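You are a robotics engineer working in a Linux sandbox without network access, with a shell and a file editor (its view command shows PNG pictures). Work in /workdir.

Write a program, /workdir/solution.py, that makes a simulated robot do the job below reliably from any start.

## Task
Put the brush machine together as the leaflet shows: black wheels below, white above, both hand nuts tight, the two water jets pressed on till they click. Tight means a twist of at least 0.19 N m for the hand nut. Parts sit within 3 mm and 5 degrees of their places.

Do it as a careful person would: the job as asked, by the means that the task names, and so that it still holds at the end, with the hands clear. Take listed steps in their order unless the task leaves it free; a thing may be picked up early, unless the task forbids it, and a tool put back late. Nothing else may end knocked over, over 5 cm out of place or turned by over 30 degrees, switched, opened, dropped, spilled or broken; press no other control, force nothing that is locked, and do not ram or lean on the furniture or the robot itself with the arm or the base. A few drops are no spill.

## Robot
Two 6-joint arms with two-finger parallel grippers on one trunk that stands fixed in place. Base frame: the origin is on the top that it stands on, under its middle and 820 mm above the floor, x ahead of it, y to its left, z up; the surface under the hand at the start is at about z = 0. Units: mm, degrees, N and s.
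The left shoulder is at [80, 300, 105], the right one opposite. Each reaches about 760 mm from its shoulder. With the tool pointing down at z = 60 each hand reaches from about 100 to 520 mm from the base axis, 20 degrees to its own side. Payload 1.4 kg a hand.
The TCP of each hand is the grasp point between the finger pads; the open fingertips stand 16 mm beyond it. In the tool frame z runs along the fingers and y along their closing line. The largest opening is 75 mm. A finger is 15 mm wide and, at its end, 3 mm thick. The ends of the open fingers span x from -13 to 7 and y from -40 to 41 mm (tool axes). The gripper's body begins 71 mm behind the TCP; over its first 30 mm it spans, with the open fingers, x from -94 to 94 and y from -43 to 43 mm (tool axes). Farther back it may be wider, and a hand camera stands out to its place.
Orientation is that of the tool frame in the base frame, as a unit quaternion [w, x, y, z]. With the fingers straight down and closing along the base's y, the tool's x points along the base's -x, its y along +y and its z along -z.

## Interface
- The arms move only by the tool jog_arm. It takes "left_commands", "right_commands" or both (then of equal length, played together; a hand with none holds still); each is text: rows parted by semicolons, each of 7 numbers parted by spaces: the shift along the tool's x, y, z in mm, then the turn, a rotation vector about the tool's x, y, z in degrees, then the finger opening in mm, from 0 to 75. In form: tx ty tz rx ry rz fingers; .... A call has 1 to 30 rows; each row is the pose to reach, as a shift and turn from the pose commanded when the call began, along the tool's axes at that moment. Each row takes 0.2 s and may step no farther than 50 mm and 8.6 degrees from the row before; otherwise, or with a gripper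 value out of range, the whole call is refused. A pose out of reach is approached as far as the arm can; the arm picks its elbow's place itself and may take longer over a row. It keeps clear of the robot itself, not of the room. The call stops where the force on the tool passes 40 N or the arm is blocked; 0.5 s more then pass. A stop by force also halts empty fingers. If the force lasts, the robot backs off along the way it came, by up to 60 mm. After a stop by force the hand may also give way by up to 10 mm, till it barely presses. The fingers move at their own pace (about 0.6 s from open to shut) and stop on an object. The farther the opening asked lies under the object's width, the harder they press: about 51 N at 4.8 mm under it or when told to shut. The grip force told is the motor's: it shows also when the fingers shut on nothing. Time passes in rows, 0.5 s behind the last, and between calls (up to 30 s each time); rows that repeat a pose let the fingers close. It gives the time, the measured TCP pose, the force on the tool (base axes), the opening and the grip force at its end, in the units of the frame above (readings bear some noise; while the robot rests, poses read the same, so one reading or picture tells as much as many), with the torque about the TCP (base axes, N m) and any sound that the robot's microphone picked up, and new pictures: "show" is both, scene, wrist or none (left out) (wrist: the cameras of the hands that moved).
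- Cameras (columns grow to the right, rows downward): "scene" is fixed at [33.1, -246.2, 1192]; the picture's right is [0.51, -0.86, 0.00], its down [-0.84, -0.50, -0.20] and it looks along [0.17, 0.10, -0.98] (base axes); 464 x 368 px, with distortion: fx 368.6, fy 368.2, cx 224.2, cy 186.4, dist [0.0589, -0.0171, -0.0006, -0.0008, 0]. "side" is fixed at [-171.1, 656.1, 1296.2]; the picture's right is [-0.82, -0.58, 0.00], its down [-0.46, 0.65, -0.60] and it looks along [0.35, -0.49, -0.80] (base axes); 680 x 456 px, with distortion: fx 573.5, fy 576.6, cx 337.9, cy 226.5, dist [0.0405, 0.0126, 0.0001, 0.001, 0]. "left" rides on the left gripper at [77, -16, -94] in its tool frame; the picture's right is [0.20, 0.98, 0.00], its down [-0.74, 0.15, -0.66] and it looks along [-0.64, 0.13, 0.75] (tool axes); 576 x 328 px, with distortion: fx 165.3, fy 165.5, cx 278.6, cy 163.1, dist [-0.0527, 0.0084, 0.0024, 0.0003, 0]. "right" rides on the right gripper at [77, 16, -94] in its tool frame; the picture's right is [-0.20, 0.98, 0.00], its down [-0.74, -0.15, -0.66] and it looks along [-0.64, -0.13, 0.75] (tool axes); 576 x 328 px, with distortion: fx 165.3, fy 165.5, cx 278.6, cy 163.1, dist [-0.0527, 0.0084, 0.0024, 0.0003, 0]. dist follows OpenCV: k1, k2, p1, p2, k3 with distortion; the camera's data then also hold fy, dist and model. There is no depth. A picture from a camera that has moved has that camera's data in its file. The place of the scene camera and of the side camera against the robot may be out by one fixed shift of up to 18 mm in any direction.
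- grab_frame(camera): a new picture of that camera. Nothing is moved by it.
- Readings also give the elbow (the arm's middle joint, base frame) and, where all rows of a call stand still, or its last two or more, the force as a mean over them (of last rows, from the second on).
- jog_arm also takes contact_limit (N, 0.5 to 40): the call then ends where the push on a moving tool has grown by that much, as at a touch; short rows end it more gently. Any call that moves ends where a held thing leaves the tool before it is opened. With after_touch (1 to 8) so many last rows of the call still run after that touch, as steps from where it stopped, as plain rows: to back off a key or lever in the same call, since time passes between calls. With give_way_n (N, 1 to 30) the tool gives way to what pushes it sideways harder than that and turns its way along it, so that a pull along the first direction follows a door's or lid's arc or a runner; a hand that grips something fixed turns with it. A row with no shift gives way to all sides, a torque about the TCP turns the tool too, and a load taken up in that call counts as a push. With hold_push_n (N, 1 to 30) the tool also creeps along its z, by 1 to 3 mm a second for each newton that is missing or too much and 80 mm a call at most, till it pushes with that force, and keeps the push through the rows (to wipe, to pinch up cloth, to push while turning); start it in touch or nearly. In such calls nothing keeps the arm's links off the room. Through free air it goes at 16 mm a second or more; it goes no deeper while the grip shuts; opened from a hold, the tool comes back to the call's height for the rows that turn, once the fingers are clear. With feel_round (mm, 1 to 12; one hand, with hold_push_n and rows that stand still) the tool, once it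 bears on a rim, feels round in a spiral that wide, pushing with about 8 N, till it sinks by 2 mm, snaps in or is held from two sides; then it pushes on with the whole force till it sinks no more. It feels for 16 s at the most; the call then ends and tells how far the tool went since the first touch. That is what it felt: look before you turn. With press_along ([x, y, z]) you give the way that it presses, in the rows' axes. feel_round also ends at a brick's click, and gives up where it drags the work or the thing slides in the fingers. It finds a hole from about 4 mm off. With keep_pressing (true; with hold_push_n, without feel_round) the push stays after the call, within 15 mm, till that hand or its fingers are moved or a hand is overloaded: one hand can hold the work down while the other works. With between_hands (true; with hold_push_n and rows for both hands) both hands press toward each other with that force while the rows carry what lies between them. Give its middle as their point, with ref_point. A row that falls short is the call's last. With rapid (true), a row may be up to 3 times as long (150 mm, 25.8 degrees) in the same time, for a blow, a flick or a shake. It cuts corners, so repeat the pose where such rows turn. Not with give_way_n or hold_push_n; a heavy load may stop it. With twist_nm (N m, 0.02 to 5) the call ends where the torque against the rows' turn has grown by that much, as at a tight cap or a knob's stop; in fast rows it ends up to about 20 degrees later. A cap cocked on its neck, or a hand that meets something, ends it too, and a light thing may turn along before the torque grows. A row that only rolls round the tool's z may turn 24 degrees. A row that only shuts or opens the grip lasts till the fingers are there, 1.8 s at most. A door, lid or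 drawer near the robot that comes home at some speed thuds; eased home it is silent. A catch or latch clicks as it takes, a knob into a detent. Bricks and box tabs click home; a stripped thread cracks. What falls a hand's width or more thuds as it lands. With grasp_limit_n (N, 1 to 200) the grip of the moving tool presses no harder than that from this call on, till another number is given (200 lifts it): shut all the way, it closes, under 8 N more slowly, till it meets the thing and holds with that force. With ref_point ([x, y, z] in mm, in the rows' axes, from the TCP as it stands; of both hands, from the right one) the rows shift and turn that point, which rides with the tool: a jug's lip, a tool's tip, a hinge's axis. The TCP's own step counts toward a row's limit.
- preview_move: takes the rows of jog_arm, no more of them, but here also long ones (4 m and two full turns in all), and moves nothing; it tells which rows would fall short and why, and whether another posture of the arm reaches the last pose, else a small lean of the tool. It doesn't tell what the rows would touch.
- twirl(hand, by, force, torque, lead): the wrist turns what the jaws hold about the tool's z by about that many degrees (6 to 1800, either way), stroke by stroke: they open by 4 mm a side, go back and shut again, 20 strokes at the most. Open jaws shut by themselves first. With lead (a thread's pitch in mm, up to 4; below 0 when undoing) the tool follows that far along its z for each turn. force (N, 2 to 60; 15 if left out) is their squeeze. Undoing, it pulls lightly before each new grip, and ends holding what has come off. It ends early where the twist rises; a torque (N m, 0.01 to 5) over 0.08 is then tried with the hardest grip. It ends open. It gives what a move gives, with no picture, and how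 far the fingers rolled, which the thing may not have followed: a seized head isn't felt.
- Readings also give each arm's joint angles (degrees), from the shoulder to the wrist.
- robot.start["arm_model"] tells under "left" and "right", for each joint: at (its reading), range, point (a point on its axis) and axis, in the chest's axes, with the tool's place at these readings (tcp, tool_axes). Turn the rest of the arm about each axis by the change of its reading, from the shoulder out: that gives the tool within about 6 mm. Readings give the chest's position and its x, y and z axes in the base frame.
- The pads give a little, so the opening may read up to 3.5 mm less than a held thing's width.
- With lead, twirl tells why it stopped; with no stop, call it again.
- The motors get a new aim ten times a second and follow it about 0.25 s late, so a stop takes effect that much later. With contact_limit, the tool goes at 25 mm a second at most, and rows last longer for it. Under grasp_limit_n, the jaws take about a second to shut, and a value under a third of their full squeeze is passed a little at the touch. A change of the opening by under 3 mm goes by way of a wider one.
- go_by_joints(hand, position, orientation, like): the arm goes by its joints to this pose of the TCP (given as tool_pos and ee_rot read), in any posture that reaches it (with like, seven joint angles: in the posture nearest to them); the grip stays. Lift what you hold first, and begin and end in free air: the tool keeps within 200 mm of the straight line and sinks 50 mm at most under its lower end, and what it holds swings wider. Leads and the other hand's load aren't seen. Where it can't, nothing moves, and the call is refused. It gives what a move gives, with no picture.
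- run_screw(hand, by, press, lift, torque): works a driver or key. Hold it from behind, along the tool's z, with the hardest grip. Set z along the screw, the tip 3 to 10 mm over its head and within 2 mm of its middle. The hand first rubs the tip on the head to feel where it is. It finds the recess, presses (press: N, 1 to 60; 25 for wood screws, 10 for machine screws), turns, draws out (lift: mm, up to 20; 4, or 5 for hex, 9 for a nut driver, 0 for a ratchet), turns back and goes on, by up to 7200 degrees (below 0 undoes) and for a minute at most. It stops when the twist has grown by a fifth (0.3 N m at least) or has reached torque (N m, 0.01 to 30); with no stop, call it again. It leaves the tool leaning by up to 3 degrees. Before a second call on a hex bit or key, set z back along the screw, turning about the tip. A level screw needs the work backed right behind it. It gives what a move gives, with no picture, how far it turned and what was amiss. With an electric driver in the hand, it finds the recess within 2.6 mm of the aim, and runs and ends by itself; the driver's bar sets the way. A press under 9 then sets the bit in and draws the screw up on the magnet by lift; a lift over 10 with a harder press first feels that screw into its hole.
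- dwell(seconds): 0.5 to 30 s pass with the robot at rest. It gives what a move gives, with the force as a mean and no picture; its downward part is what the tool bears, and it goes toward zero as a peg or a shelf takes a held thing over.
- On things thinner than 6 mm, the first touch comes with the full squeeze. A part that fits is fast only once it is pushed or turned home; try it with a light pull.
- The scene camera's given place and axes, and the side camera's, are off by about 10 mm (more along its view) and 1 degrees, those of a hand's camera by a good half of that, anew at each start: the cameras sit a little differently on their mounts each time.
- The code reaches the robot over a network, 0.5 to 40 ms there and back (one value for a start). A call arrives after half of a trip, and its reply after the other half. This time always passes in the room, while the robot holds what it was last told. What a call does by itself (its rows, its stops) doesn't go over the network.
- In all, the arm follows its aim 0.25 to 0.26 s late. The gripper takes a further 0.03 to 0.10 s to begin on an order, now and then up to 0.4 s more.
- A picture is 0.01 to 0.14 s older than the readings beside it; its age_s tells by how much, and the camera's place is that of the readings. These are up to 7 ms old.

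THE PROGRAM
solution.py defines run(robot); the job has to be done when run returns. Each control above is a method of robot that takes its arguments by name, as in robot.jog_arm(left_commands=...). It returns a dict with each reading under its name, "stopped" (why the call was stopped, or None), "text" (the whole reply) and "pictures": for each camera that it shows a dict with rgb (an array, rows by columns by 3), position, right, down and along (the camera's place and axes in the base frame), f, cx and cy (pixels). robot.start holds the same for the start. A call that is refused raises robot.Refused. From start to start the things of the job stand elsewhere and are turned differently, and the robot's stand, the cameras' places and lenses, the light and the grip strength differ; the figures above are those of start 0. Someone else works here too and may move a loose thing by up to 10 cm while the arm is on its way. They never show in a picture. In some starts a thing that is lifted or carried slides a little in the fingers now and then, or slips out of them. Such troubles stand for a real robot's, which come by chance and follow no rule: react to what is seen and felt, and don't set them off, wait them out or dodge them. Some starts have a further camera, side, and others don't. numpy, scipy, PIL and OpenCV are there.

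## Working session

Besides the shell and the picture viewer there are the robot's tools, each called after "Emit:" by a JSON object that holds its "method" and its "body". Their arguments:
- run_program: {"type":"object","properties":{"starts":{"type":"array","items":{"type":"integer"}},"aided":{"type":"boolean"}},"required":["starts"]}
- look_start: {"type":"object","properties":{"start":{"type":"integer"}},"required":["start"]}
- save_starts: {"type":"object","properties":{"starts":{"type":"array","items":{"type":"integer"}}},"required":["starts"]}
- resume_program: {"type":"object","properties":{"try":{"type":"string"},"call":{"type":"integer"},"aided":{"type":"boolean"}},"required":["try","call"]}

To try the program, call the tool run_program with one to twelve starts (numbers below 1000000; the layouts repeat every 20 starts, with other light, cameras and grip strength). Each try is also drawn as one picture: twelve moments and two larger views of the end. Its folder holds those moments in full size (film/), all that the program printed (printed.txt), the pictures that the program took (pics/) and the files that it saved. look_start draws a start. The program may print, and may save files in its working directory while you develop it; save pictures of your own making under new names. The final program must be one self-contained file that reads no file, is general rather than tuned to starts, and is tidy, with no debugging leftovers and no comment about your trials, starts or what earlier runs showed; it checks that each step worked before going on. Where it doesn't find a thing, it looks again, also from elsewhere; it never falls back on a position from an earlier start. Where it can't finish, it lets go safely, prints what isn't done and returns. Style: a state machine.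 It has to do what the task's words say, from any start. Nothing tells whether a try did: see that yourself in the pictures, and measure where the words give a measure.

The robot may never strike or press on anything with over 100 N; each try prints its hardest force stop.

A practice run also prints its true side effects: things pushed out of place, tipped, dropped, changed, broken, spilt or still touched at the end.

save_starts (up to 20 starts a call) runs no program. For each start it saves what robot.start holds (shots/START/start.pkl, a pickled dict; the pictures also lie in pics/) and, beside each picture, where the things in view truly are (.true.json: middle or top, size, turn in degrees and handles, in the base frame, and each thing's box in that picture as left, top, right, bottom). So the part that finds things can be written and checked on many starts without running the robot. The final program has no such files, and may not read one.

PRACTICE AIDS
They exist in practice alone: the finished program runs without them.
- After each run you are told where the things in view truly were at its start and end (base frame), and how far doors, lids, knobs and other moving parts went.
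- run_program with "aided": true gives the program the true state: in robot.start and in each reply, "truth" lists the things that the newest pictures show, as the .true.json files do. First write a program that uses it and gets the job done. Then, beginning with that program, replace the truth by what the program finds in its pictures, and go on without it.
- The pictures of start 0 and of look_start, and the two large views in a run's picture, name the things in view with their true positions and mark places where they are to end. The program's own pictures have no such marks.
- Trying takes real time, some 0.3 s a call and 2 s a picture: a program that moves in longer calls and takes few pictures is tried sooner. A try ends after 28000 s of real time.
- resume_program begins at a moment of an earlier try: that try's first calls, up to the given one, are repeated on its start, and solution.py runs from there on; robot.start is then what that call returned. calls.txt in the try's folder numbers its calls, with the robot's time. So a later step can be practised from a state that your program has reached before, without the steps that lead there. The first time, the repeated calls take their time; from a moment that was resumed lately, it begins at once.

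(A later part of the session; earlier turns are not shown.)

```bash
cd /workdir; cat src/a_head.py src/d_belief.py src/c_shapes.py
```

```text
"""Puts the brush machine together in the order of its leaflet.

The hand cameras find the machine and its parts by fitting their outlines, and the same pictures teach
a filter where the soft arms truly are. A state machine (Job) takes each part, lines it up, lowers,
presses or screws it home, looks whether it sits, and goes round again after a trouble.
"""
import contextlib
import itertools
from collections import namedtuple
from enum import Enum, auto
from functools import cached_property, lru_cache

import cv2
import numpy as np
from scipy.linalg import block_diag
from scipy.spatial import ConvexHull
from scipy.spatial.transform import Rotation

# ---------------------------------------------------------------------------
# Poses (4 x 4 matrices; mm and degrees)
# ---------------------------------------------------------------------------


def pose(shift=(0, 0, 0), turn=(0, 0, 0)):
    """The pose with this origin, turned by this rotation vector."""
    matrix = np.eye(4)
    matrix[:3, :3] = cv2.Rodrigues(np.radians(np.array(turn, float)))[0]
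    matrix[:3, 3] = shift
    return matrix


def inverse(matrix):
    result = np.eye(4)
    result[:3, :3] = matrix[:3, :3].T
    result[:3, 3] = -matrix[:3, :3].T @ matrix[:3, 3]
    return result


def apply(matrix, points):
    return np.asarray(points, float) @ matrix[:3, :3].T + matrix[:3, 3]


def from_axes(origin, axes):
    matrix = pose(origin)
    matrix[:3, :3] = Rotation.from_matrix(np.array(axes, float).T).as_matrix()
    return matrix


def turn_of(matrix):
    return np.degrees(cv2.Rodrigues(np.ascontiguousarray(matrix[:3, :3]))[0][:, 0])


def yaw_of(matrix):
    return np.degrees(np.arctan2(matrix[1, 0] - matrix[0, 1], matrix[0, 0] + matrix[1, 1]))


def tilt_of(matrix):
    return np.degrees(np.arccos(np.clip(matrix[2, 2], -1, 1)))


def upright(position=(0, 0, 0), yaw=0.0):
    return pose(position, (0, 0, yaw))


def leaning(position, yaw, pitch):
    """A tool pose that closes level, its fingers swung from straight down toward the yaw by the pitch."""
    return upright(position, yaw) @ pose(turn=(0, 180 - pitch, 0))


def heading(tool):
    """The yaw of a tool pose, as leaning counts it."""
    return yaw_of(tool @ pose(turn=(0, 180, 0)))


def nudged(matrix, step):
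    """The pose shifted by step[:3] and turned about its origin by step[3:], in the outer axes."""
    result = pose(turn=step[3:6]) @ matrix
    result[:3, 3] = matrix[:3, 3] + step[:3]
    return result


def shifted(matrix, x=0.0, y=0.0, z=0.0):
    return pose((x, y, z)) @ matrix


def gap(target, source):
    """The step that nudges source onto target."""
    return np.concatenate([target[:3, 3] - source[:3, 3], turn_of(target @ inverse(source))])


def lever(offset):
    """Turns a small step about one point into the same step about a point at this offset from it."""
    x, y, z = np.radians(offset)
    matrix = np.eye(6)
    matrix[:3, 3:] = ((0, z, -y), (-z, 0, x), (y, -x, 0))
    return matrix


def step_axes(matrix):
    """Turns a step given in the pose's own axes into the outer axes."""
    return np.kron(np.eye(2), matrix[:3, :3])


def norm(vector):
    return float(np.linalg.norm(vector))


def wrap(angle, period=360.0):
    return (angle + period / 2) % period - period / 2


def spread(*sigmas):
    return np.diag(np.square(np.array(sigmas, float)))


def grid(*axes):
    return np.stack(np.meshgrid(*axes, indexing="ij"), -1).reshape(-1, len(axes)).astype(float)


def span(half, step):
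    return np.arange(-int(half / step), int(half / step) + 1) * float(step)


# ---------------------------------------------------------------------------
# Belief: one Kalman filter over the arms' errors and the places of cameras and things
# ---------------------------------------------------------------------------


class Belief:
    def __init__(self):
        self.covariance = np.zeros((0, 0))
        self.members = []

    def enrol(self, member, covariance):
        self.members.append(member)
        self.covariance = block_diag(self.covariance, covariance)
        return slice(len(self.covariance) - len(covariance), len(self.covariance))

    def blank(self):
        return np.zeros((6, len(self.covariance)))

    def carry(self, slot, rows, noise):
        """The slot's errors become these sums of the present errors, plus noise of this covariance."""
        change = np.eye(len(self.covariance))
        change[slot] = rows
        self.covariance = change @ self.covariance @ change.T
        self.covariance[slot, slot] += noise

    def expected(self, rows, noise):
        return rows @ self.covariance @ rows.T + noise

    def learn(self, rows, expected, found, left=None):
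        """Take in that rows @ errors, expected within one covariance, was found with the other one left."""
        gain = np.linalg.solve(expected, rows @ self.covariance).T
        step = gain @ found
        for member in self.members:
            member.correct(step[member.slot])
        if left is not None:
            self.covariance -= gain @ (expected - left) @ gain.T
            self.covariance = (self.covariance + self.covariance.T) / 2


class Thing:
    """Something with a pose in its parent's axes: those of an arm's tool, the machine or, with none, the room."""

    def __init__(self, belief, kind, pose, sigmas, parent=None):
        self.belief, self.kind, self.pose, self.parent = belief, kind, pose, parent
        self.slot = belief.enrol(self, spread(*sigmas))

    def correct(self, step):
        self.pose = nudged(self.pose, step)

    def place(self):
        return self.parent.place() @ self.pose if self.parent else self.pose

    def rows(self):
        """How the errors of the belief step this thing, in the room's axes."""
        rows = self.belief.blank()
        rows[:, self.slot] = np.eye(6)
        if self.parent:
            frame = self.parent.place()
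            rows = step_axes(frame) @ rows + lever(frame[:3, :3] @ self.pose[:3, 3]) @ self.parent.rows()
        return rows

    def seen_from(self, other):
        """Its pose and rows in the other's axes."""
        mine, frame = self.place(), other.place()
        rows = self.rows() - lever(mine[:3, 3] - frame[:3, 3]) @ other.rows()
        return inverse(frame) @ mine, step_axes(frame).T @ rows

    def hand_to(self, parent):
        self.pose, rows = self.seen_from(parent) if parent else (self.place(), self.rows())
        self.parent = parent
        self.belief.carry(self.slot, rows, 0)

    def play(self, sigmas, axes=None):
        """The covariance of a move by about so much along and about its own axes, or others given in the parent's."""
        axes = self.pose if axes is None else axes
        steps = lever(self.pose[:3, 3] - axes[:3, 3]) @ step_axes(axes)
        return steps @ spread(*sigmas) @ steps.T

    def loosen(self, sigmas, axes=None):
        self.belief.covariance[self.slot, self.slot] += self.play(sigmas, axes)

    def restart(self, pose, sigmas, parent=None):
        self.pose, self.parent = pose, parent
        self.belief.carry(self.slot, 0, spread(*sigmas))


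# ---------------------------------------------------------------------------
# The machine, its parts and the hand. A part's origin is the middle of its underside, the
# machine's the middle of its deck; the machine's x points from its front to its back.
# ---------------------------------------------------------------------------

TABLE, BOARD = 0.0, 12.0
DECK_HEIGHT = 70.0
SHAFT_Y, COLLAR_TOP, THREAD_FOOT, SHAFT_TOP = 75.0, 20.0, 106.0, 131.0
THREAD_PITCH = 1.5
NIPPLE_X, NIPPLE_Y, NIPPLE_FOOT, NIPPLE_TOP = -76.0, 32.0, 8.0, 20.5
POST_X, POST_TOP = 74.0, 50.0
PAN_FLOOR, FENCE_TOP = 2.5, 12.5


def ring(radius, z, x=0.0, y=0.0, sides=32):
    angles = np.arange(sides) * 2 * np.pi / sides
    return np.c_[x + radius * np.cos(angles), y + radius * np.sin(angles), np.full(sides, float(z))]


def lathe(*profile, **where):
    """Points of a body of revolution through the (radius, z) pairs."""
    return np.vstack([ring(radius, z, **where) for radius, z in profile])


def both(size, points=2):
    return np.linspace(-size, size, points)


def line(points, contrast, weight=1.0):
    """An outline that hides nothing."""
    return Body(points, contrast, weight, solid=False)


def machine_shape():
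    bodies = [Body(grid(both(79.8, 8), both(132.7, 12), (-60.2, -7)), "teal", rounding=7)]
    for side in (1, -1):
        shaft, nipple = {"y": side * SHAFT_Y}, {"x": NIPPLE_X, "y": side * NIPPLE_Y}
        bodies += [
            Body(lathe((11.9, 0), (11.9, COLLAR_TOP - 1), (10.9, COLLAR_TOP), **shaft), "any", 0.5),
            Body(lathe((5.8, COLLAR_TOP), (5.8, THREAD_FOOT), **shaft), "any", 0.5),
            Body(lathe((4.4, THREAD_FOOT), (4.4, SHAFT_TOP - 1), (3.4, SHAFT_TOP), **shaft), "any"),
            Body(lathe((8.5, 0), (8.5, NIPPLE_FOOT), sides=6, **nipple), "brass", 1.5),
            Body(lathe((3.6, NIPPLE_FOOT), (3.6, NIPPLE_TOP - 0.8), (2.8, NIPPLE_TOP), **nipple), "brass", 1.5),
            Body(grid(POST_X + both(7.7), (side * 107.3, side * 124.5), (0, POST_TOP)), "any"),
        ]
    return bodies


def pan_shape():
    bodies = [line(grid(both(54.7), both(121.4, 13), (0, 17)), "any"),
              line(grid(both(52.3), both(119, 13), (17,)), "dark", 0.7),
              line(grid(both(43.3), both(25), (FENCE_TOP,)), "light", 0.7),
              Body(grid(both(54), both(121), (0, PAN_FLOOR - 0.5)))]
    for side in (1, -1):
        bodies += [line(ring(11.5, PAN_FLOOR, y=side * SHAFT_Y), "any", 1.5),
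                   Body(grid((side * 41, side * 42.8), both(24.5), (0, FENCE_TOP - 0.5))),
                   Body(grid(both(42.8), (side * 23, side * 24.5), (0, FENCE_TOP - 0.5))),
                   Body(grid((side * 52.7, side * 54.7), both(121.4), (0, 17))),
                   Body(grid(both(54.7), (side * 119.4, side * 121.4), (0, 17)))]
    return bodies


def wheel_shape(brush, hub):
    return [Body(lathe((37.9, 1.7), (37.9, 22.8)), brush, 0.7), Body(lathe((18, 22.8), (18, 33.9))),
            line(ring(18, 34), hub), line(ring(6.3, 34), "dark", 2)]


def nut_shape():
    bodies = [Body(lathe((17, 8.6), (17, 22.4), sides=12), "blue", 1.5)]
    for x, y, _ in ring(1, 0, sides=6):
        lobe = lathe((6.5, 8.6), (6.5, 22.4), x=13 * x, y=13 * y, sides=16)
        root = lathe((10, 8.6), (10, 22.4), x=4 * x, y=4 * y, sides=16)
        bodies.append(Body(np.vstack([lobe, root]), "blue", 1.5))
    return bodies + [Body(lathe((9, 0), (9, 8.6), sides=12))]


def finger_shape(side):
    """A finger in tool axes, with its pad in the plane y = 0."""
    tip = [(3.6, 0, 15.2), (3.6, 2.3, 15.2), (1.1, 0, 16), (1.1, 1.8, 16), (-8.6, 0, 15.8), (-8.6, 1.8, 15.8)]
    kink = [(3.6, 0.9, -10.4), (3.6, 6.6, -10.4), (-29.3, 0, -10.4), (-19.6, 4, -10.4)]
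    root = [(3.6, 4.5, -50), (3.6, 23.1, -50), (-60, 0, -49.2), (-60, 8, -49.2)]
    carriage = [(4, 4, -72), (4, 24, -72), (-80, 0, -72), (-80, 24, -72)]
    pieces = (tip + kink, "dark", 2), (kink + root, "dark", 1), (root + carriage, None, 1)
    return [Body(np.multiply(points, (1, side, 1)), contrast, weight) for points, contrast, weight in pieces]


FINGERS = {side: finger_shape(side) for side in (1, -1)}
FULL_OPENING = 75.0
PALM = [Body(grid((-90, 5), both(45), (-100, -65))), Body(lathe((35, -100), (35, -200), x=-44, sides=12))]
HEEL, TOE = np.array([6.0, 0, 16]), np.array([-11.0, 0, 16])     # fingertip corners, the heel on the camera's side


class Kind:
    """What a sort of thing looks like, and how it is held.

    colour: hues and tolerances as in View.tint, to be found at the probes.
    symmetry: the turn after which it looks the same, 0 if it is round.
    width, grip_level, pitches: the fingers close across its y, their tips this far above its underside.
    """

    def __init__(self, name, shape, colour, probes, symmetry=0, count=2, width=0, grip_level=0,
                 pitches=(32, 38, 44), weight=0.4):
        self.name, self.shape, self.colour, self.probes = name, shape, colour, probes
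        self.symmetry, self.count = symmetry, count
        self.width, self.grip_level, self.pitches, self.weight = width, grip_level, pitches, weight
        self.opening = np.clip(width + 16, 34, FULL_OPENING)
        self.solids = [body for body in shape if body.solid]
        self.points = np.vstack([body.filling(14) for body in self.solids])
        self.height = self.points[:, 2].max()
        self.reach = np.linalg.norm(self.points[:, :2], axis=1).max()
        self.surroundings = ring(1, self.points[:, 2].min(), sides=8) * np.r_[1.5 * self.points[:, :2].max(0) + 10, 1]

    def aside(self, step):
        """How far sideways a small step takes it, at its ends if it is oblong."""
        return norm(step[:2]) + (self.symmetry == 180) * self.reach * np.radians(abs(wrap(step[5], 180)))


WHEEL_PROBES = np.vstack([ring(13, 34, sides=5), ring(29, 23, sides=8)])
MACHINE = Kind("machine base", machine_shape(), ((-0.17, 0.01, 0.45), (0.1, 0.07, 0.3)),
               grid(both(65, 3), both(120, 4), (0,)), symmetry=180, count=1)
PAN = Kind("splash pan", pan_shape(), ((0.01, 0.03, 0.45), (0.04, 0.04, 0.2)),
           grid(both(38, 3), (-105, -45, 45, 105), (2,)), symmetry=180, count=1, width=51, grip_level=3, weight=3)
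SOLE = Kind("sole brush", [Body(grid(both(37.5), both(20.3), (1.5, 18.5)), "yellow", rounding=1.5),
                           Body(grid(both(36.7), both(18.7), (10, 36)), "red", 0.5)],
            ((0.37, 0.05, 0.36), (0.16, 0.07, 0.22)), grid(both(28, 4), both(11), (36,)),
            symmetry=180, count=1, width=44, grip_level=9, pitches=(25, 32, 38))
JET = Kind("water jet", [Body(lathe((8.3, 0), (8.7, 18.7)), "orange", 1.5),
                         Body(lathe((8.7, 18.7), (3.9, 30)), "orange")],
           ((0.28, 0.22, 0.52), (0.12, 0.1, 0.28)), grid((0,), (0,), (6, 11, 16, 21)),
           width=18, grip_level=6.5, pitches=(22, 28, 34))
BLACK_WHEEL = Kind("black wheel", wheel_shape("dark", "any"), ((0, 0.01, 0.22), (0.06, 0.06, 0.12)),
                   WHEEL_PROBES, width=36, grip_level=24, weight=0.6)
WHITE_WHEEL = Kind("white wheel", wheel_shape("any", "light"), ((0.01, 0.015, 0.85), (0.035, 0.035, 0.25)),
                   WHEEL_PROBES, width=36, grip_level=24, weight=0.6)
SPACER = Kind("spacer ring", [Body(lathe((12.9, 0.7), (12.9, 13.3)), "red", 1.5, 0.7),
                              line(ring(7.8, 14), "dark", 0.5)],
              ((0.39, 0.06, 0.52), (0.17, 0.07, 0.28)), ring(11, 14, sides=8), width=28, grip_level=2)
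DISC = Kind("clamp disc", [Body(lathe((23, 0), (23, 9))), line(ring(23, 9), "any"), line(ring(7.4, 9), "any", 0.5)],
            ((0.005, 0.01, 0.68), (0.025, 0.025, 0.28)), ring(15, 9, sides=8), width=46, grip_level=1)
NUT = Kind("hand nut", nut_shape(), ((-0.15, -0.21, 0.53), (0.09, 0.1, 0.28)), ring(11, 22, sides=8),
           symmetry=60, width=35, grip_level=4, pitches=(40, 36, 44))
GUARD = Kind("splash guard", [Body(grid(both(1.5), both(120, 13), (103.4, 115)), "dark"),
                              Body(grid(both(1.5), both(120, 13), (0, 103.4)), "any")],
             ((-0.08, -0.03, 0.58), (0.055, 0.05, 0.25)), grid((0,), both(100, 6), (45, 85)),
             symmetry=180, count=1, width=6, grip_level=105, pitches=(-36,), weight=1)
PARTS = (PAN, SOLE, JET, BLACK_WHEEL, SPACER, WHITE_WHEEL, DISC, NUT, GUARD)
```

```bash
cd /workdir; cat src/e_arm.py
```

```text
# ---------------------------------------------------------------------------
# An arm: where it truly is, and how to move it in spite of its soft, sticky joints
# ---------------------------------------------------------------------------

FRICTION = np.array([0.45, 0.68, 0.9, 1.0, 0.68, 0.67])   # degrees that a moving joint trails its aim
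STIFFNESS = np.array([80, 80, 80, 10, 10, 10])            # N m per radian
SWAY = np.repeat([1.5, -1.35, 1.2, -1.05, 0.9, -0.75, 0.6], 2)
AHEAD = np.array([0, 25, 76, 79, 90, 0])                  # the tool pointing down, in front of the shoulder
STRAIGHTEST_ELBOW = 36.0                                  # a straighter arm is hard to place
ROW_MM, ROW_DEGREES, CALL_ROWS = 45.0, 7.5, 30

# The hand's camera and the corners of its body, in tool axes, and how far each keeps from the upper arm.
HAND_CORNERS = np.vstack([(77, 0, -94), grid((-90, 5), both(45), (-100, -65))])
HAND_ROOM = np.array([97] + [64] * 8)

# An arm's errors, as (mean, sigma): joint offsets, sag, the tool's seat, the stand, link lengths, gear play,
# and a drift for what these leave over, which fades as the arm moves on.
ARM_ERRORS = np.array(
    [(0, 0.4)] * 3 + [(0, 3.0)] * 2 + [(0, 4.0)]
    + [(0.06, 0.06)] * 2 + [(0.35, 0.6)] * 2
    + [(3.8, 2.8), (0, 2.8), (-1.5, 2.8)] + [(0, 0.3)] * 3
    + [(0, 4.0)] * 3 + [(0, 0.8), (-1.1, 0.8), (0, 0.8)]
    + [(0, 0.5)] * 3
    + [(0.14, 0.08)] + [(0, 0.08)] * 3 + [(0.08, 0.08)] * 2
    + [(0, 0.7)] * 3 + [(0, 0.15)] * 3)
OFFSETS, STAND, DRIFT = slice(0, 6), slice(16, 19), slice(-6, None)


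class Trouble(Exception):
    """A step did not go as it should."""


class Lost(Trouble):
    """A thing is not where it was thought to be."""

    def __init__(self, thing, words):
        super().__init__(f"the {thing.kind.name} {words}")
        self.thing = thing


class Chain:
    """The six turning joints of an arm, as the robot describes them."""

    def __init__(self, start, side):
        model = start["arm_model"][side]
        chest = from_axes(start["chest position"], start["chest axes"])
        self.turning = [n for n, (low, high) in enumerate(model["range"]) if high > low]
        self.rest, self.limits, points, axes = (np.array(model[key], float)[self.turning]
                                                for key in ("at", "range", "point", "axis"))
        self.points = apply(chest, points)
        self.axes = axes @ chest[:3, :3].T / np.linalg.norm(axes, axis=1, keepdims=True)
        self.tool = chest @ from_axes(model["tcp"], model["tool_axes"])

    def frames(self, angles):
        """The tool's pose, and a point and the direction of each joint's axis."""
        turned, points, axes = np.eye(4), np.zeros((6, 3)), np.zeros((6, 3))
        for n, (point, axis, angle) in enumerate(zip(self.points, self.axes, angles - self.rest)):
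            points[n], axes[n] = apply(turned, point), turned[:3, :3] @ axis
            joint = pose(turn=axis * angle)
            joint[:3, 3] = point - joint[:3, :3] @ point
            turned = turned @ joint
        return turned @ self.tool, points, axes

    def forward(self, angles):
        return self.frames(angles)[0]

    def jacobian(self, angles):
        tool, points, axes = self.frames(angles)
        return np.vstack([np.radians(np.cross(axes, tool[:3, 3] - points)).T, axes.T])

    def solve(self, goal, angles, model=None):
        """The angles, from these on, at which the model of the arm has the tool at the goal; or None."""
        weights = np.array([1, 1, 1, 3.5, 3.5, 3.5])
        for _ in range(25):
            miss = gap(goal, (model or self.forward)(angles)) * weights
            if norm(miss) < 0.03:
                return angles
            slope = self.jacobian(angles) * weights[:, None]
            step = np.linalg.solve(slope.T @ slope + 0.005 * np.eye(6), slope.T @ miss)
            angles = angles + step * min(1, 25 / np.abs(step).max())
        return None

    def refined(self, angles, tool):
        """The joints' coarse readings, brought into line with the finer reading of the tool's pose."""
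        weights = np.array([1, 1, 1, 1.5, 1.5, 1.5])
        slope = self.jacobian(angles) * weights[:, None]
        miss = gap(tool, self.forward(angles)) * weights
        return angles + np.linalg.solve(slope.T @ slope + np.eye(6), slope.T @ miss)

    def leeway(self, angles):
        """Degrees to the nearest joint limit, or to where the hand would meet the upper arm."""
        if angles is None:
            return -90.0
        tool, points, _ = self.frames(angles)
        corners, upper = apply(tool, HAND_CORNERS) - points[1], points[2] - points[1]
        apart = np.linalg.norm(corners - np.outer(np.clip(corners @ upper / (upper @ upper), 0, 1), upper), axis=1)
        return min(*(angles - self.limits[:, 0]), *(self.limits[:, 1] - angles), *(apart - HAND_ROOM) / 2,
                   angles[2] - STRAIGHTEST_ELBOW)


class Arm:
    def __init__(self, robot, side, belief):
        self.robot, self.side, self.belief = robot, side, belief
        self.chain = Chain(robot.start, side)
        self.stand = self.chain.points[0] * (1, 1, 0)
        self.rest_pose = leaning((330, 1.4 * self.stand[1], 240), 0, 35)
        self.errors = ARM_ERRORS[:, 0].copy()
        self.slot = belief.enrol(self, self.first_doubt())
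        self.droop = np.array([0, 0.12, 0.15, 0, 0, 0])
        self.heard, self.in_step = "", False
        self.opening, self.held, self.angles, self.aim = FULL_OPENING, None, self.chain.rest, self.chain.rest
        self.take_reading(robot.start)
        self.aim, self.commanded = self.angles, self.chain.forward(self.angles)
        self.stated_mount = inverse(self.commanded) @ View(robot.start["pictures"][side]).stated
        self.camera = Thing(belief, None, self.stated_mount, (5, 3, 5, 0.5, 0.5, 0.5), self)

    # Where it is

    def first_doubt(self):
        """The errors' covariance. The joint offsets turn the hand, but hardly shift it in front of the shoulder."""
        mix = np.diag(ARM_ERRORS[:, 1])
        mix[STAND, OFFSETS] = -self.chain.jacobian(AHEAD)[:3] * ARM_ERRORS[OFFSETS, 1]
        return mix @ mix.T

    def take_reading(self, reply):
        w, x, y, z = reply[f"{self.side}_ee_rot"]
        measured = pose(reply[f"{self.side}_tool_pos"], Rotation.from_quat([x, y, z, w]).as_rotvec(degrees=True))
        self.take_pose(measured, np.array(reply[f"{self.side}_joint angles"], float)[self.chain.turning])
        self.width = reply[f"{self.side}_grip_width"]
        self.listen(reply)
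        self.stopped = reply.get("stopped") or next((key for key in reply if "out of reach" in key), None)
        self.reply = reply

    def listen(self, reply):
        self.heard += str(reply.get("heard") or "")

    def take_pose(self, measured, rough):
        angles = self.chain.refined(rough, measured)
        kept = np.exp(-(norm(angles - self.angles) + 0.3) / 12)
        drift = slice(self.slot.stop - 6, self.slot.stop)
        rows = self.belief.blank()
        rows[:, drift] = kept * np.eye(6)
        self.belief.carry(drift, rows, (1 - kept ** 2) * spread(*ARM_ERRORS[DRIFT, 1]))
        self.errors[DRIFT] *= kept
        self.angles = angles

    def error_slopes(self, angles, trailing):
        """The tool's pose with the joint offsets alone, and how each of the arm's errors steps it."""
        tool, points, axes = self.chain.frames(angles + self.errors[OFFSETS])
        joints = np.vstack([np.radians(np.cross(axes, tool[:3, 3] - points)).T, axes.T])
        masses = np.array([0, 1.4, 1.0, 0.45, 0, 0.7])
        centres = np.vstack([points[0], (points[1:3] + points[2:4]) / 2, points[[4, 4]], points[5] + 45 * tool[:3, 2]])
        arms = np.triu(np.ones((6, 6)))[..., None] * (centres - points[:, None]) * masses[:, None]
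        load = (np.cross(arms.sum(1), (0, 0, -0.0098)) * axes).sum(1)
        links = np.diff(points[1:5], axis=0)
        lengths = np.vstack([links.T / np.linalg.norm(links, axis=1), np.zeros((3, 3))])
        return tool, np.hstack([joints, (joints * load)[:, 1:5], step_axes(tool), lever(tool[:3, 3] - self.stand),
                                lengths, joints * np.tanh(3 * trailing), np.eye(6)])

    def place(self, angles=None):
        """The tool's true pose as far as it is known: now, or at rest at other angles."""
        trailing = self.angles - self.aim - self.droop if angles is None else 0
        tool, slopes = self.error_slopes(self.angles if angles is None else angles, trailing)
        return nudged(tool, slopes[:, 6:] @ self.errors[6:])

    def rows(self):
        rows = self.belief.blank()
        rows[:, self.slot] = self.error_slopes(self.angles, self.angles - self.aim - self.droop)[1]
        return rows

    def correct(self, step):
        self.errors += step

    def bodies(self):
        """The hand as (shape, pose) pairs in tool axes."""
        return [(FINGERS[side], pose((0, side * self.width / 2, 0))) for side in FINGERS] + [(PALM, pose())]

    def level(self):
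        """Axes at the TCP, given in the tool's, whose y is the closing line and whose z points up."""
        up = self.place()[2]
        return pose(turn=(0, np.degrees(np.arctan2(up[0], up[2])), 0))

    # What it reaches

    def bearing(self, position):
        return np.degrees(np.arctan2(*(position[:2] - self.stand[:2])[::-1]))

    def angles_for(self, goal, near=None):
        if near is None:
            bearing, (base, roll) = self.bearing(goal[:3, 3]), np.sign(self.chain.axes[[0, 5], 2])
            near = np.array([base * bearing, 25, 85, 50, 90, roll * np.clip(wrap(heading(goal) - bearing), -90, 90)])
        return self.chain.solve(goal, near, self.place)

    def eased(self, tool):
        """A nearby pose as it is, or leaning about the TCP as little as the arm's reach asks."""
        leans = sorted(grid(span(12, 3), span(12, 3)), key=norm)
        tools = (nudged(tool, (0, 0, 0, *lean, 0)) for lean in leans)
        return next((leant for leant in tools if self.chain.leeway(self.angles_for(leant, self.angles)) > 0), tool)

    def way(self, goals):
        """The angles that lead through these nearby poses."""
        path = [self.angles]
        for goal in goals:
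            path.append(self.angles_for(goal, path[-1]))
            if self.chain.leeway(path[-1]) < min(-1, self.chain.leeway(self.angles)):
                raise Trouble(f"the {self.side} arm cannot reach")
        return path[1:]

    # Moving

    def command(self, aims, opening=None, **options):
        """Send these joint aims, row by row. Tells whether all of them were played."""
        self.opening = self.opening if opening is None else opening
        targets, last = [], self.aim
        for aim in np.clip(aims, *self.chain.limits.T):
            way = gap(self.chain.forward(aim), self.chain.forward(last))
            count = int(max(norm(way[:3]) / ROW_MM, norm(way[3:]) / ROW_DEGREES) * 1.05) + 1
            targets += list(np.linspace(last, aim, count + 1)[1:])
            last = aim
        for first in range(0, len(targets), CALL_ROWS):
            batch = targets[first:first + CALL_ROWS]
            steps = [inverse(self.commanded) @ self.chain.forward(aim) for aim in batch]
            rows = "; ".join(" ".join(f"{value:.3f}" for value in (*step[:3, 3], *turn_of(step), self.opening))
                             for step in steps)
            self.take_reading(self.robot.jog_arm(**{f"{self.side}_commands": rows}, **options))
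            self.aim = self.angles if self.stopped else batch[-1]
            self.commanded = self.chain.forward(self.aim)
            if self.stopped:
                self.in_step = False
                return False
        return True

    def follow(self, path, opening=None, push=0.0, sway=False, **limits):
        """Move through these angles, leading each joint by its friction, by the load and by a downward push.

        Swaying at the end, ever less and the joints against each other, leaves each at rest on its aim.
        """
        lift = np.degrees(0.001) * ((self.held.kind.weight if self.held else 0) - push)
        aims, last, lead = [], self.angles, np.zeros(6)
        for angles in path:
            step, last = angles - last, angles
            lead = np.clip(lead + step / 0.15, -1, 1)
            jacobian = self.chain.jacobian(angles)
            rest = angles - self.droop + np.degrees(jacobian[2] * lift / STIFFNESS)
            aims.append(rest + FRICTION * lead)
        aims += aims[-1:] * (1 if np.abs(step).max() < 1.5 else 2)
        if sway:
            signs = min(grid(*[(1, -1)] * 6), key=lambda signs: norm(jacobian[:3] @ (signs * FRICTION)))
            aims += [rest + signs * FRICTION * share for share in (*SWAY, 0)]
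        if not self.command(aims, opening, **limits) and not (limits and "torque" in self.stopped):
            raise Trouble(f"the {self.side} arm was stopped: {self.stopped}")

    def move(self, goal, pace=25.0, **options):
        """Go straight to the goal, at about so many mm a row. Tells the angles aimed at."""
        start = self.place(self.angles)
        step = gap(goal, start)
        count = int(max(norm(step[:3]) / pace, norm(step[3:]) / 5)) + 1
        path = self.way(nudged(start, step * (n + 1) / count) for n in range(count))
        self.follow(path, **options)
        return path[-1]

    def settle(self, goal, within=1.0, tries=3):
        """Come to rest at the goal, in free air, and learn how far the joints hang off their aims there."""
        for _ in range(tries):
            self.synchronise()
            angles = self.move(goal, pace=8, sway=True)
            miss = self.angles - angles
            if np.abs(miss).max() > 1.5:
                self.in_step = False
            else:
                self.droop = np.clip(self.droop + miss * np.where(np.abs(miss) > 0.35, 0.8, 0.5), -FRICTION, FRICTION)
            if norm(gap(goal, self.place())[:3]) < within:
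                break

    def fingers(self, opening):
        self.command([self.aim] * 2, opening)

    def synchronise(self):
        """Make certain, if there is any doubt, what pose the robot counts the next rows from."""
        if self.in_step:
            return
        goal, like = self.chain.forward(self.angles), np.zeros(len(self.reply[f"{self.side}_joint angles"]))
        like[self.chain.turning] = self.angles
        x, y, z, w = Rotation.from_matrix(goal[:3, :3]).as_quat().tolist()
        self.aim, self.commanded, self.in_step = self.angles, goal, True
        with contextlib.suppress(self.robot.Refused):
            self.take_reading(self.robot.go_by_joints(hand=self.side, position=goal[:3, 3].tolist(),
                                                      orientation=[w, x, y, z], like=like.tolist()))
```

```bash
cd /workdir; cat src/f_world.py
```

```text
# ---------------------------------------------------------------------------
# The bench: what is known to be on it, how to look at it and how to get about on it
# ---------------------------------------------------------------------------

FAR_EDGE = 550.0                                   # nothing is looked for or carried beyond this x
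SHELF = (360.0, 600.0)                             # x and z beyond both of which the shelf hangs
POLE_RADIUS = 75.0                                 # the camera pole stands at the origin
SHAPE_DOUBT = spread(0.2, 0.2, 0.2, 0.15, 0.15, 0.15)
SEEN, RECOGNISED = 0.5, 0.6                        # share of the outline that shows a known thing, and a new one
CAMERA_BOX = grid(*[both(18)] * 3)
FINGER_POINTS = {side: np.vstack([body.filling(9) for body in FINGERS[side]]) for side in FINGERS}
PALM_POINTS = np.vstack([body.filling(16) for body in PALM])


def resting(kind, sideways, upward=0.3):
    """The sigmas of a thing that stands upright. The guard has some play in its clips."""
    turn = np.degrees(sideways / kind.reach) if kind.symmetry else 0.1
    return sideways, sideways, upward, 0.15, 1.5 if kind is GUARD else 0.15, turn


def sliding(kind):
    """The sigmas of a part's slide between the fingers, in level axes: mostly down and, for a long part, tipping."""
    return 1.2, 0.1, 3, 0.1, 4 if kind.symmetry == 180 else 1, 0.1


class Bench:
    def __init__(self, robot):
        self.robot, self.belief = robot, Belief()
        self.left, self.right = (Arm(robot, side, self.belief) for side in ("left", "right"))
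        self.things, self.machine = [], None

    def of_kind(self, kind):
        return [thing for thing in self.things if thing.kind is kind]

    def add(self, kind, placed, sigmas):
        self.things.append(Thing(self.belief, kind, placed, sigmas))
        return self.things[-1]

    def other(self, arm):
        return self.left if arm is self.right else self.right

    # Looking

    def picture(self, arm):
        reply = self.robot.grab_frame(camera=arm.side)
        view = View(reply["pictures"][arm.side])
        arm.listen(reply)
        arm.take_pose(view.stated @ inverse(arm.stated_mount), arm.angles)
        return view

    def hands_in_view(self, arm):
        """The arm's own fingers and palm, then those of the other, as (shape, pose) pairs in the camera's axes."""
        other = inverse(arm.camera.place()) @ self.other(arm).place()
        pairs = [(shape, inverse(arm.camera.pose) @ placed) for shape, placed in arm.bodies()]
        return pairs + [(shape, other @ placed) for shape, placed in self.other(arm).bodies() if other[2, 3] > 150]

    def setup(self, arm, things):
        """The things as (shape, pose) pairs in the camera's axes, their rows, and their covariance there."""
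        poses, rows = zip(*(thing.seen_from(arm.camera) for thing in things))
        rows = np.vstack(rows)
        pairs = [(thing.kind.shape, placed) for thing, placed in zip(things, poses)]
        return pairs, rows, self.belief.expected(rows, block_diag(*[SHAPE_DOUBT] * len(things)))

    def align(self, arm, view, things, scene):
        """Bring the belief roughly onto the picture, moving the things as one."""
        pairs, rows, expected = self.setup(arm, things)
        back = inverse(pairs[0][1])
        edges = joined([edges._replace(points=apply(back @ placed, edges.points),
                                       outward=edges.outward @ (back @ placed)[:3, :3].T)
                        for edges, (_, placed) in zip(outlines(view, pairs, scene, 5), pairs)])
        if len(edges.points) > 10:
            self.belief.learn(rows[:6], expected[:6, :6], best_step(view, edges, pairs[0][1], expected[:6, :6]))

    def measure(self, arm, view, things, scene):
        """Fit the things to the picture, and learn from those that are found. Gives each one's support."""
        support = {}
        while things:
            pairs, rows, expected = self.setup(arm, things)
            result = fit(view, pairs, expected, scene)
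            support.update({thing: result.support[n] for n, thing in enumerate(things) if result.counts[n] > 8})
            missed = [n for n, thing in enumerate(things) if support.get(thing, 1) < 0.7 * SEEN]
            if not missed:
                self.belief.learn(rows, expected, result.steps, result.covariance)
                break
            scene = scene + [pairs[n] for n in missed]
            things = [thing for n, thing in enumerate(things) if n not in missed]
        return support

    def in_sight(self, arm, view):
        """The things in the picture, but for the guard in the camera's own hand, which shows only its edge."""
        back = inverse(arm.camera.place())
        near = [(thing, apply(back @ thing.place(), thing.kind.points)) for thing in self.things
                if not (thing.kind is GUARD and thing is arm.held)]
        return [thing for thing, points in near
                if (view.holds(view.pixels(points)) & (points[:, 2] > 20) & (points[:, 2] < 380)).any()]

    def around(self, arm, view, thing):
        """All else that the picture may show, as (shape, pose) pairs."""
        others = [other for other in self.in_sight(arm, view) if other is not thing]
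        return self.hands_in_view(arm) + [(other.kind.shape, other.seen_from(arm.camera)[0]) for other in others]

    def retrace(self, arm, view, part):
        """Follow a held part if the picture shows that it has slid in the fingers."""
        scene = self.around(arm, view, part)
        pairs, rows, expected = self.setup(arm, [part])
        (shape, placed), = pairs
        turned = step_axes(placed @ inverse(part.pose))
        wide = expected + turned @ part.play(sliding(part.kind), part.parent.level()) @ turned.T
        stayed, (step, moved) = fit(view, pairs, expected, scene), refit(view, shape, placed, wide, scene)
        if moved.support[0] < max(stayed.support[0] + 0.1, 0.9 * SEEN) or moved.counts[0] < 8:
            return False
        part.loosen(sliding(part.kind), part.parent.level())
        self.belief.learn(rows, wide, step)
        return True

    def look(self, arm, lead=None, view=None):
        """Take a picture and learn from it. A leading thing is first searched for within its whole doubt."""
        view = view or self.picture(arm)
        for thing in self.in_sight(arm, view):
            if isinstance(thing.parent, Arm):
                self.retrace(arm, view, thing)
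        if lead:
            self.align(arm, view, [lead], self.around(arm, view, lead))
        return view, self.measure(arm, view, self.in_sight(arm, view), self.hands_in_view(arm))

    def calibrate_camera(self, arm):
        """Find where the camera sits on the hand, from the fingers at several openings."""
        fingers = [Thing(self.belief, Kind("finger", shape, None, None), pose(), [0.1] * 6, arm)
                   for shape in FINGERS.values()]
        for opening in (FULL_OPENING, 45, 20, FULL_OPENING):
            arm.fingers(opening)
            view = self.picture(arm)
            for finger, (_, placed) in zip(fingers, arm.bodies()):
                finger.restart(placed, [0.1] * 6, arm)
            self.align(arm, view, fingers, self.hands_in_view(arm)[2:])
            support = self.measure(arm, view, fingers, self.hands_in_view(arm)[2:])
        if min(support.get(finger, 0) for finger in fingers) < SEEN:
            raise Trouble(f"the {arm.side} camera does not show its fingers")

    # Finding

    def free_spots(self, kind, centre, half, levels):
        """Places for the kind around the centre that no known thing takes up."""
        step = np.clip(kind.reach / 10, 2.5, 7)
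        spots = grid(centre[0] + span(half, step), centre[1] + span(half, step), levels)
        spots = spots[(spots[:, 0] > 80) & (spots[:, 0] < FAR_EDGE + 10 - kind.points[:, :2].max(0).min())]
        for thing in self.things:
            local = np.abs(apply(inverse(thing.place()), spots)[:, :2])
            if thing.kind.symmetry == 180:
                outside = (local - thing.kind.points[:, :2].max(0)).max(1)
            else:
                outside = np.linalg.norm(local, axis=1) - thing.kind.reach
            spots = spots[(outside > 0.6 * kind.points[:, :2].max(0).min()) | isinstance(thing.parent, Arm)]
        return spots

    def sighting(self, arm, view, kind, spots):
        """The upright pose, on one of the spots, at which the arm's picture shows a thing of the kind; or None."""
        camera, hands = arm.camera.place(), self.hands_in_view(arm)
        back = inverse(camera)
        scene = hands + [(thing.kind.shape, back @ thing.place()) for thing in self.in_sight(arm, view)
                         if thing.kind is not kind or kind.count > 1]
        seen = apply(back, spots)
        near = (seen[:, 2] > 30) & (seen[:, 2] < max(300, 2.5 * kind.reach))
        spots = spots[near & view.holds(view.pixels(seen), -20)]
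        if not len(spots):
            return None
        best, best_support = None, RECOGNISED + 0.1 * (kind is MACHINE)
        for placed in itertools.islice(candidates(view, camera, kind, spots, view.uncovered(hands)), 4):
            rows = lever(placed[:3, 3] - camera[:3, 3]) @ arm.camera.rows()
            doubt = step_axes(back) @ self.belief.expected(rows, spread(*resting(kind, 3, 2))) @ step_axes(back).T
            step, result = refit(view, kind.shape, back @ placed, doubt, scene)
            whole = outline(view, kind.shape, back @ placed, whole=True).weight.sum()
            support = result.support[0] * min(1, result.counts[0] / whole / 0.65)
            if support > best_support:
                found = camera @ nudged(back @ placed, step)
                best, best_support = upright((*found[:2, 3], placed[2, 3]), yaw_of(found)), support
        return best

    def find(self, arm, view, kind, centre, half, levels=(BOARD,)):
        """Look for one more thing of the kind in the arm's picture, around the centre."""
        placed = self.sighting(arm, view, kind, self.free_spots(kind, centre, half, levels))
        return None if placed is None else self.add(kind, placed, resting(kind, 5, 0.3 if len(levels) == 1 else 8))

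    def find_on_guide(self, arm, view, step):
        """Look for the step's part on the machine, anywhere between its seat and the mouth of its guide."""
        frame = self.machine.place()
        beside = span(2 + step.kind.reach / 12, 2)
        spots = apply(frame, step.seat + grid(beside, beside, np.arange(0, step.mouth + 3, 2)))
        placed = self.sighting(arm, view, step.kind, spots)
        if placed is None:
            return None
        part = self.add(step.kind, placed, [1] * 6)
        part.restart(inverse(frame) @ placed, resting(step.kind, 1, 1.5), self.machine)
        return part

    def find_machine(self, arm, view):
        """Look for the machine base all over the picture. To an arm not yet known it may seem too high or low."""
        deck = BOARD + DECK_HEIGHT
        placed = self.sighting(arm, view, MACHINE, grid(np.arange(150, FAR_EDGE, 7), span(500, 7), deck + span(24, 12)))
        if placed is None:
            return False
        self.machine = self.machine or self.add(MACHINE, placed, [1] * 6)
        self.machine.restart(upright((*placed[:2, 3], deck), yaw_of(placed)), (20, 20, 0.3, 0.1, 0.1, 3))
        return self.look(arm, self.machine, view)[1].get(self.machine, 0) > RECOGNISED

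    # Getting about

    def bulk(self, arm, width=None, laden=True):
        """Points all over the hand and what it holds, in tool axes."""
        width = arm.width if width is None else width
        points = [FINGER_POINTS[side] + (0, side * width / 2, 0) for side in FINGERS]
        points += [PALM_POINTS, apply(arm.camera.pose, CAMERA_BOX)]
        if arm.held and laden:
            points.append(apply(arm.held.pose, arm.held.kind.points))
        return np.vstack(points)

    def clearance(self, points, ignored=()):
        """The least distance from these points to the things on the bench, up to 30 mm."""
        least = 30.0
        for thing in self.things:
            if thing in ignored or isinstance(thing.parent, Arm):
                continue
            local = apply(inverse(thing.place()), points)
            low, high = thing.kind.points.min(0) - 37, thing.kind.points.max(0) + 37
            local = local[((local > low) & (local < high)).all(1)]
            for body in thing.kind.solids if len(local) else ():
                near = local[np.linalg.norm(local - body.centre, axis=1) < body.radius + least]
                if len(near):
                    least = min(least, body.distance(near).min())
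        return least

    def room(self, bulk, tool):
        """Clearance for travelling: from the things, the boards, the far edge, the shelf and the pole."""
        points = apply(tool, bulk)
        return min(self.clearance(points), points[:, 2].min() - BOARD, FAR_EDGE + 25 - points[:, 0].max(),
                   (SHELF - points[:, ::2]).max(1).min(), np.linalg.norm(points[:, :2], axis=1).min() - POLE_RADIUS)

    @staticmethod
    def raised(arm, angles, height, inward):
        """Angles for the tool above where these have it and drawn in, leaning and moved as much as its reach asks."""
        tool = arm.place(angles)
        outward = upright(yaw=arm.bearing(tool[:3, 3]))
        ways = grid(range(0, 41, 8), (0, 30, 60, 100, -35, -70))
        for lean, more in sorted(ways, key=lambda way: way[0] + abs(way[1]) / 2):
            step = step_axes(outward) @ (-inward - more, 0, max(height - tool[2, 3], 0), 0, -lean, 0)
            via = arm.angles_for(nudged(tool, step), angles)
            if arm.chain.leeway(via) > 2:
                return via
        return None

    def routes(self, arm, end):
        """Paths of angles by which the arm can get to the end: low and straight ones first, then by its rest pose."""
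        start, levels = arm.angles, [arm.place(angles)[2, 3] for angles in (arm.angles, end)]
        raised = lru_cache(None)(lambda which, height, inward: self.raised(arm, (start, end)[which], height, inward))
        ways = grid(np.arange(min(levels), 430, 25), (0, 70, 140), (0, 50, 100))
        ways = sorted(ways[ways[:, 2] <= ways[:, 1]], key=lambda way: way @ (1, 2, 1))
        for middle, (height, inward, rise) in itertools.product(([], [arm.angles_for(arm.rest_pose)]), ways):
            out, back = ([raised(which, min(level + rise, height), 0)] * bool(rise) + [raised(which, height, inward)]
                         for which, level in enumerate(levels))
            postures = [start, *out, *middle, *back[::-1], end]
            if all(angles is not None for angles in postures):
                path = [angles for first, last in itertools.pairwise(postures)
                        for angles in np.linspace(first, last, int(np.abs(last - first).max() / 4) + 2)[1:]]
                if all(arm.chain.leeway(angles) >= min(0, arm.chain.leeway(start)) for angles in path):
                    yield path

    def travel(self, arm, goal, opening=None):
        """Take the hand through free air to the goal: well clear of things or, failing that, just clear of them."""
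        arm.synchronise()
        end = arm.angles_for(goal)
        if arm.chain.leeway(end) < 0:
            raise Trouble(f"the {arm.side} arm cannot reach")
        bulk = self.bulk(arm, max(arm.width, opening or 0))
        ends = [(tool[:3, 3], self.room(bulk, tool)) for tool in (arm.place(), goal)]

        def free(tool, margin, widening):
            """Near its ends a path needs little more room than they have."""
            narrowed = (room - 3 + widening * norm(tool[:3, 3] - spot) for spot, room in ends)
            return self.room(bulk, tool) > min(margin, *narrowed)

        for margin, widening in ((20, 1 / 6), (6, 1 / 40)):
            for path in self.routes(arm, end):
                if all(free(arm.place(angles), margin, widening) for angles in path):
                    arm.follow(path, opening)
                    return
        raise Trouble(f"no free way for the {arm.side} arm")

    def park(self, arm):
        if norm(gap(arm.rest_pose, arm.place())[:3]) > 25:
            self.travel(arm, arm.rest_pose)

    def view_from(self, arm, position, yaw, pitch, lead=None):
        """Look from there, with the hand as much higher as the things ask, and leaning as its reach asks."""
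        bulk = self.bulk(arm)
        for rise, more in itertools.product(range(0, 160, 20), range(pitch, 65, 5)):
            tool = leaning(np.add(position, (0, 0, rise)), yaw, more)
            if self.room(bulk, tool) > 15 and arm.chain.leeway(arm.angles_for(tool)) > 2:
                self.travel(arm, tool)
                break
        return self.look(arm, lead)
```

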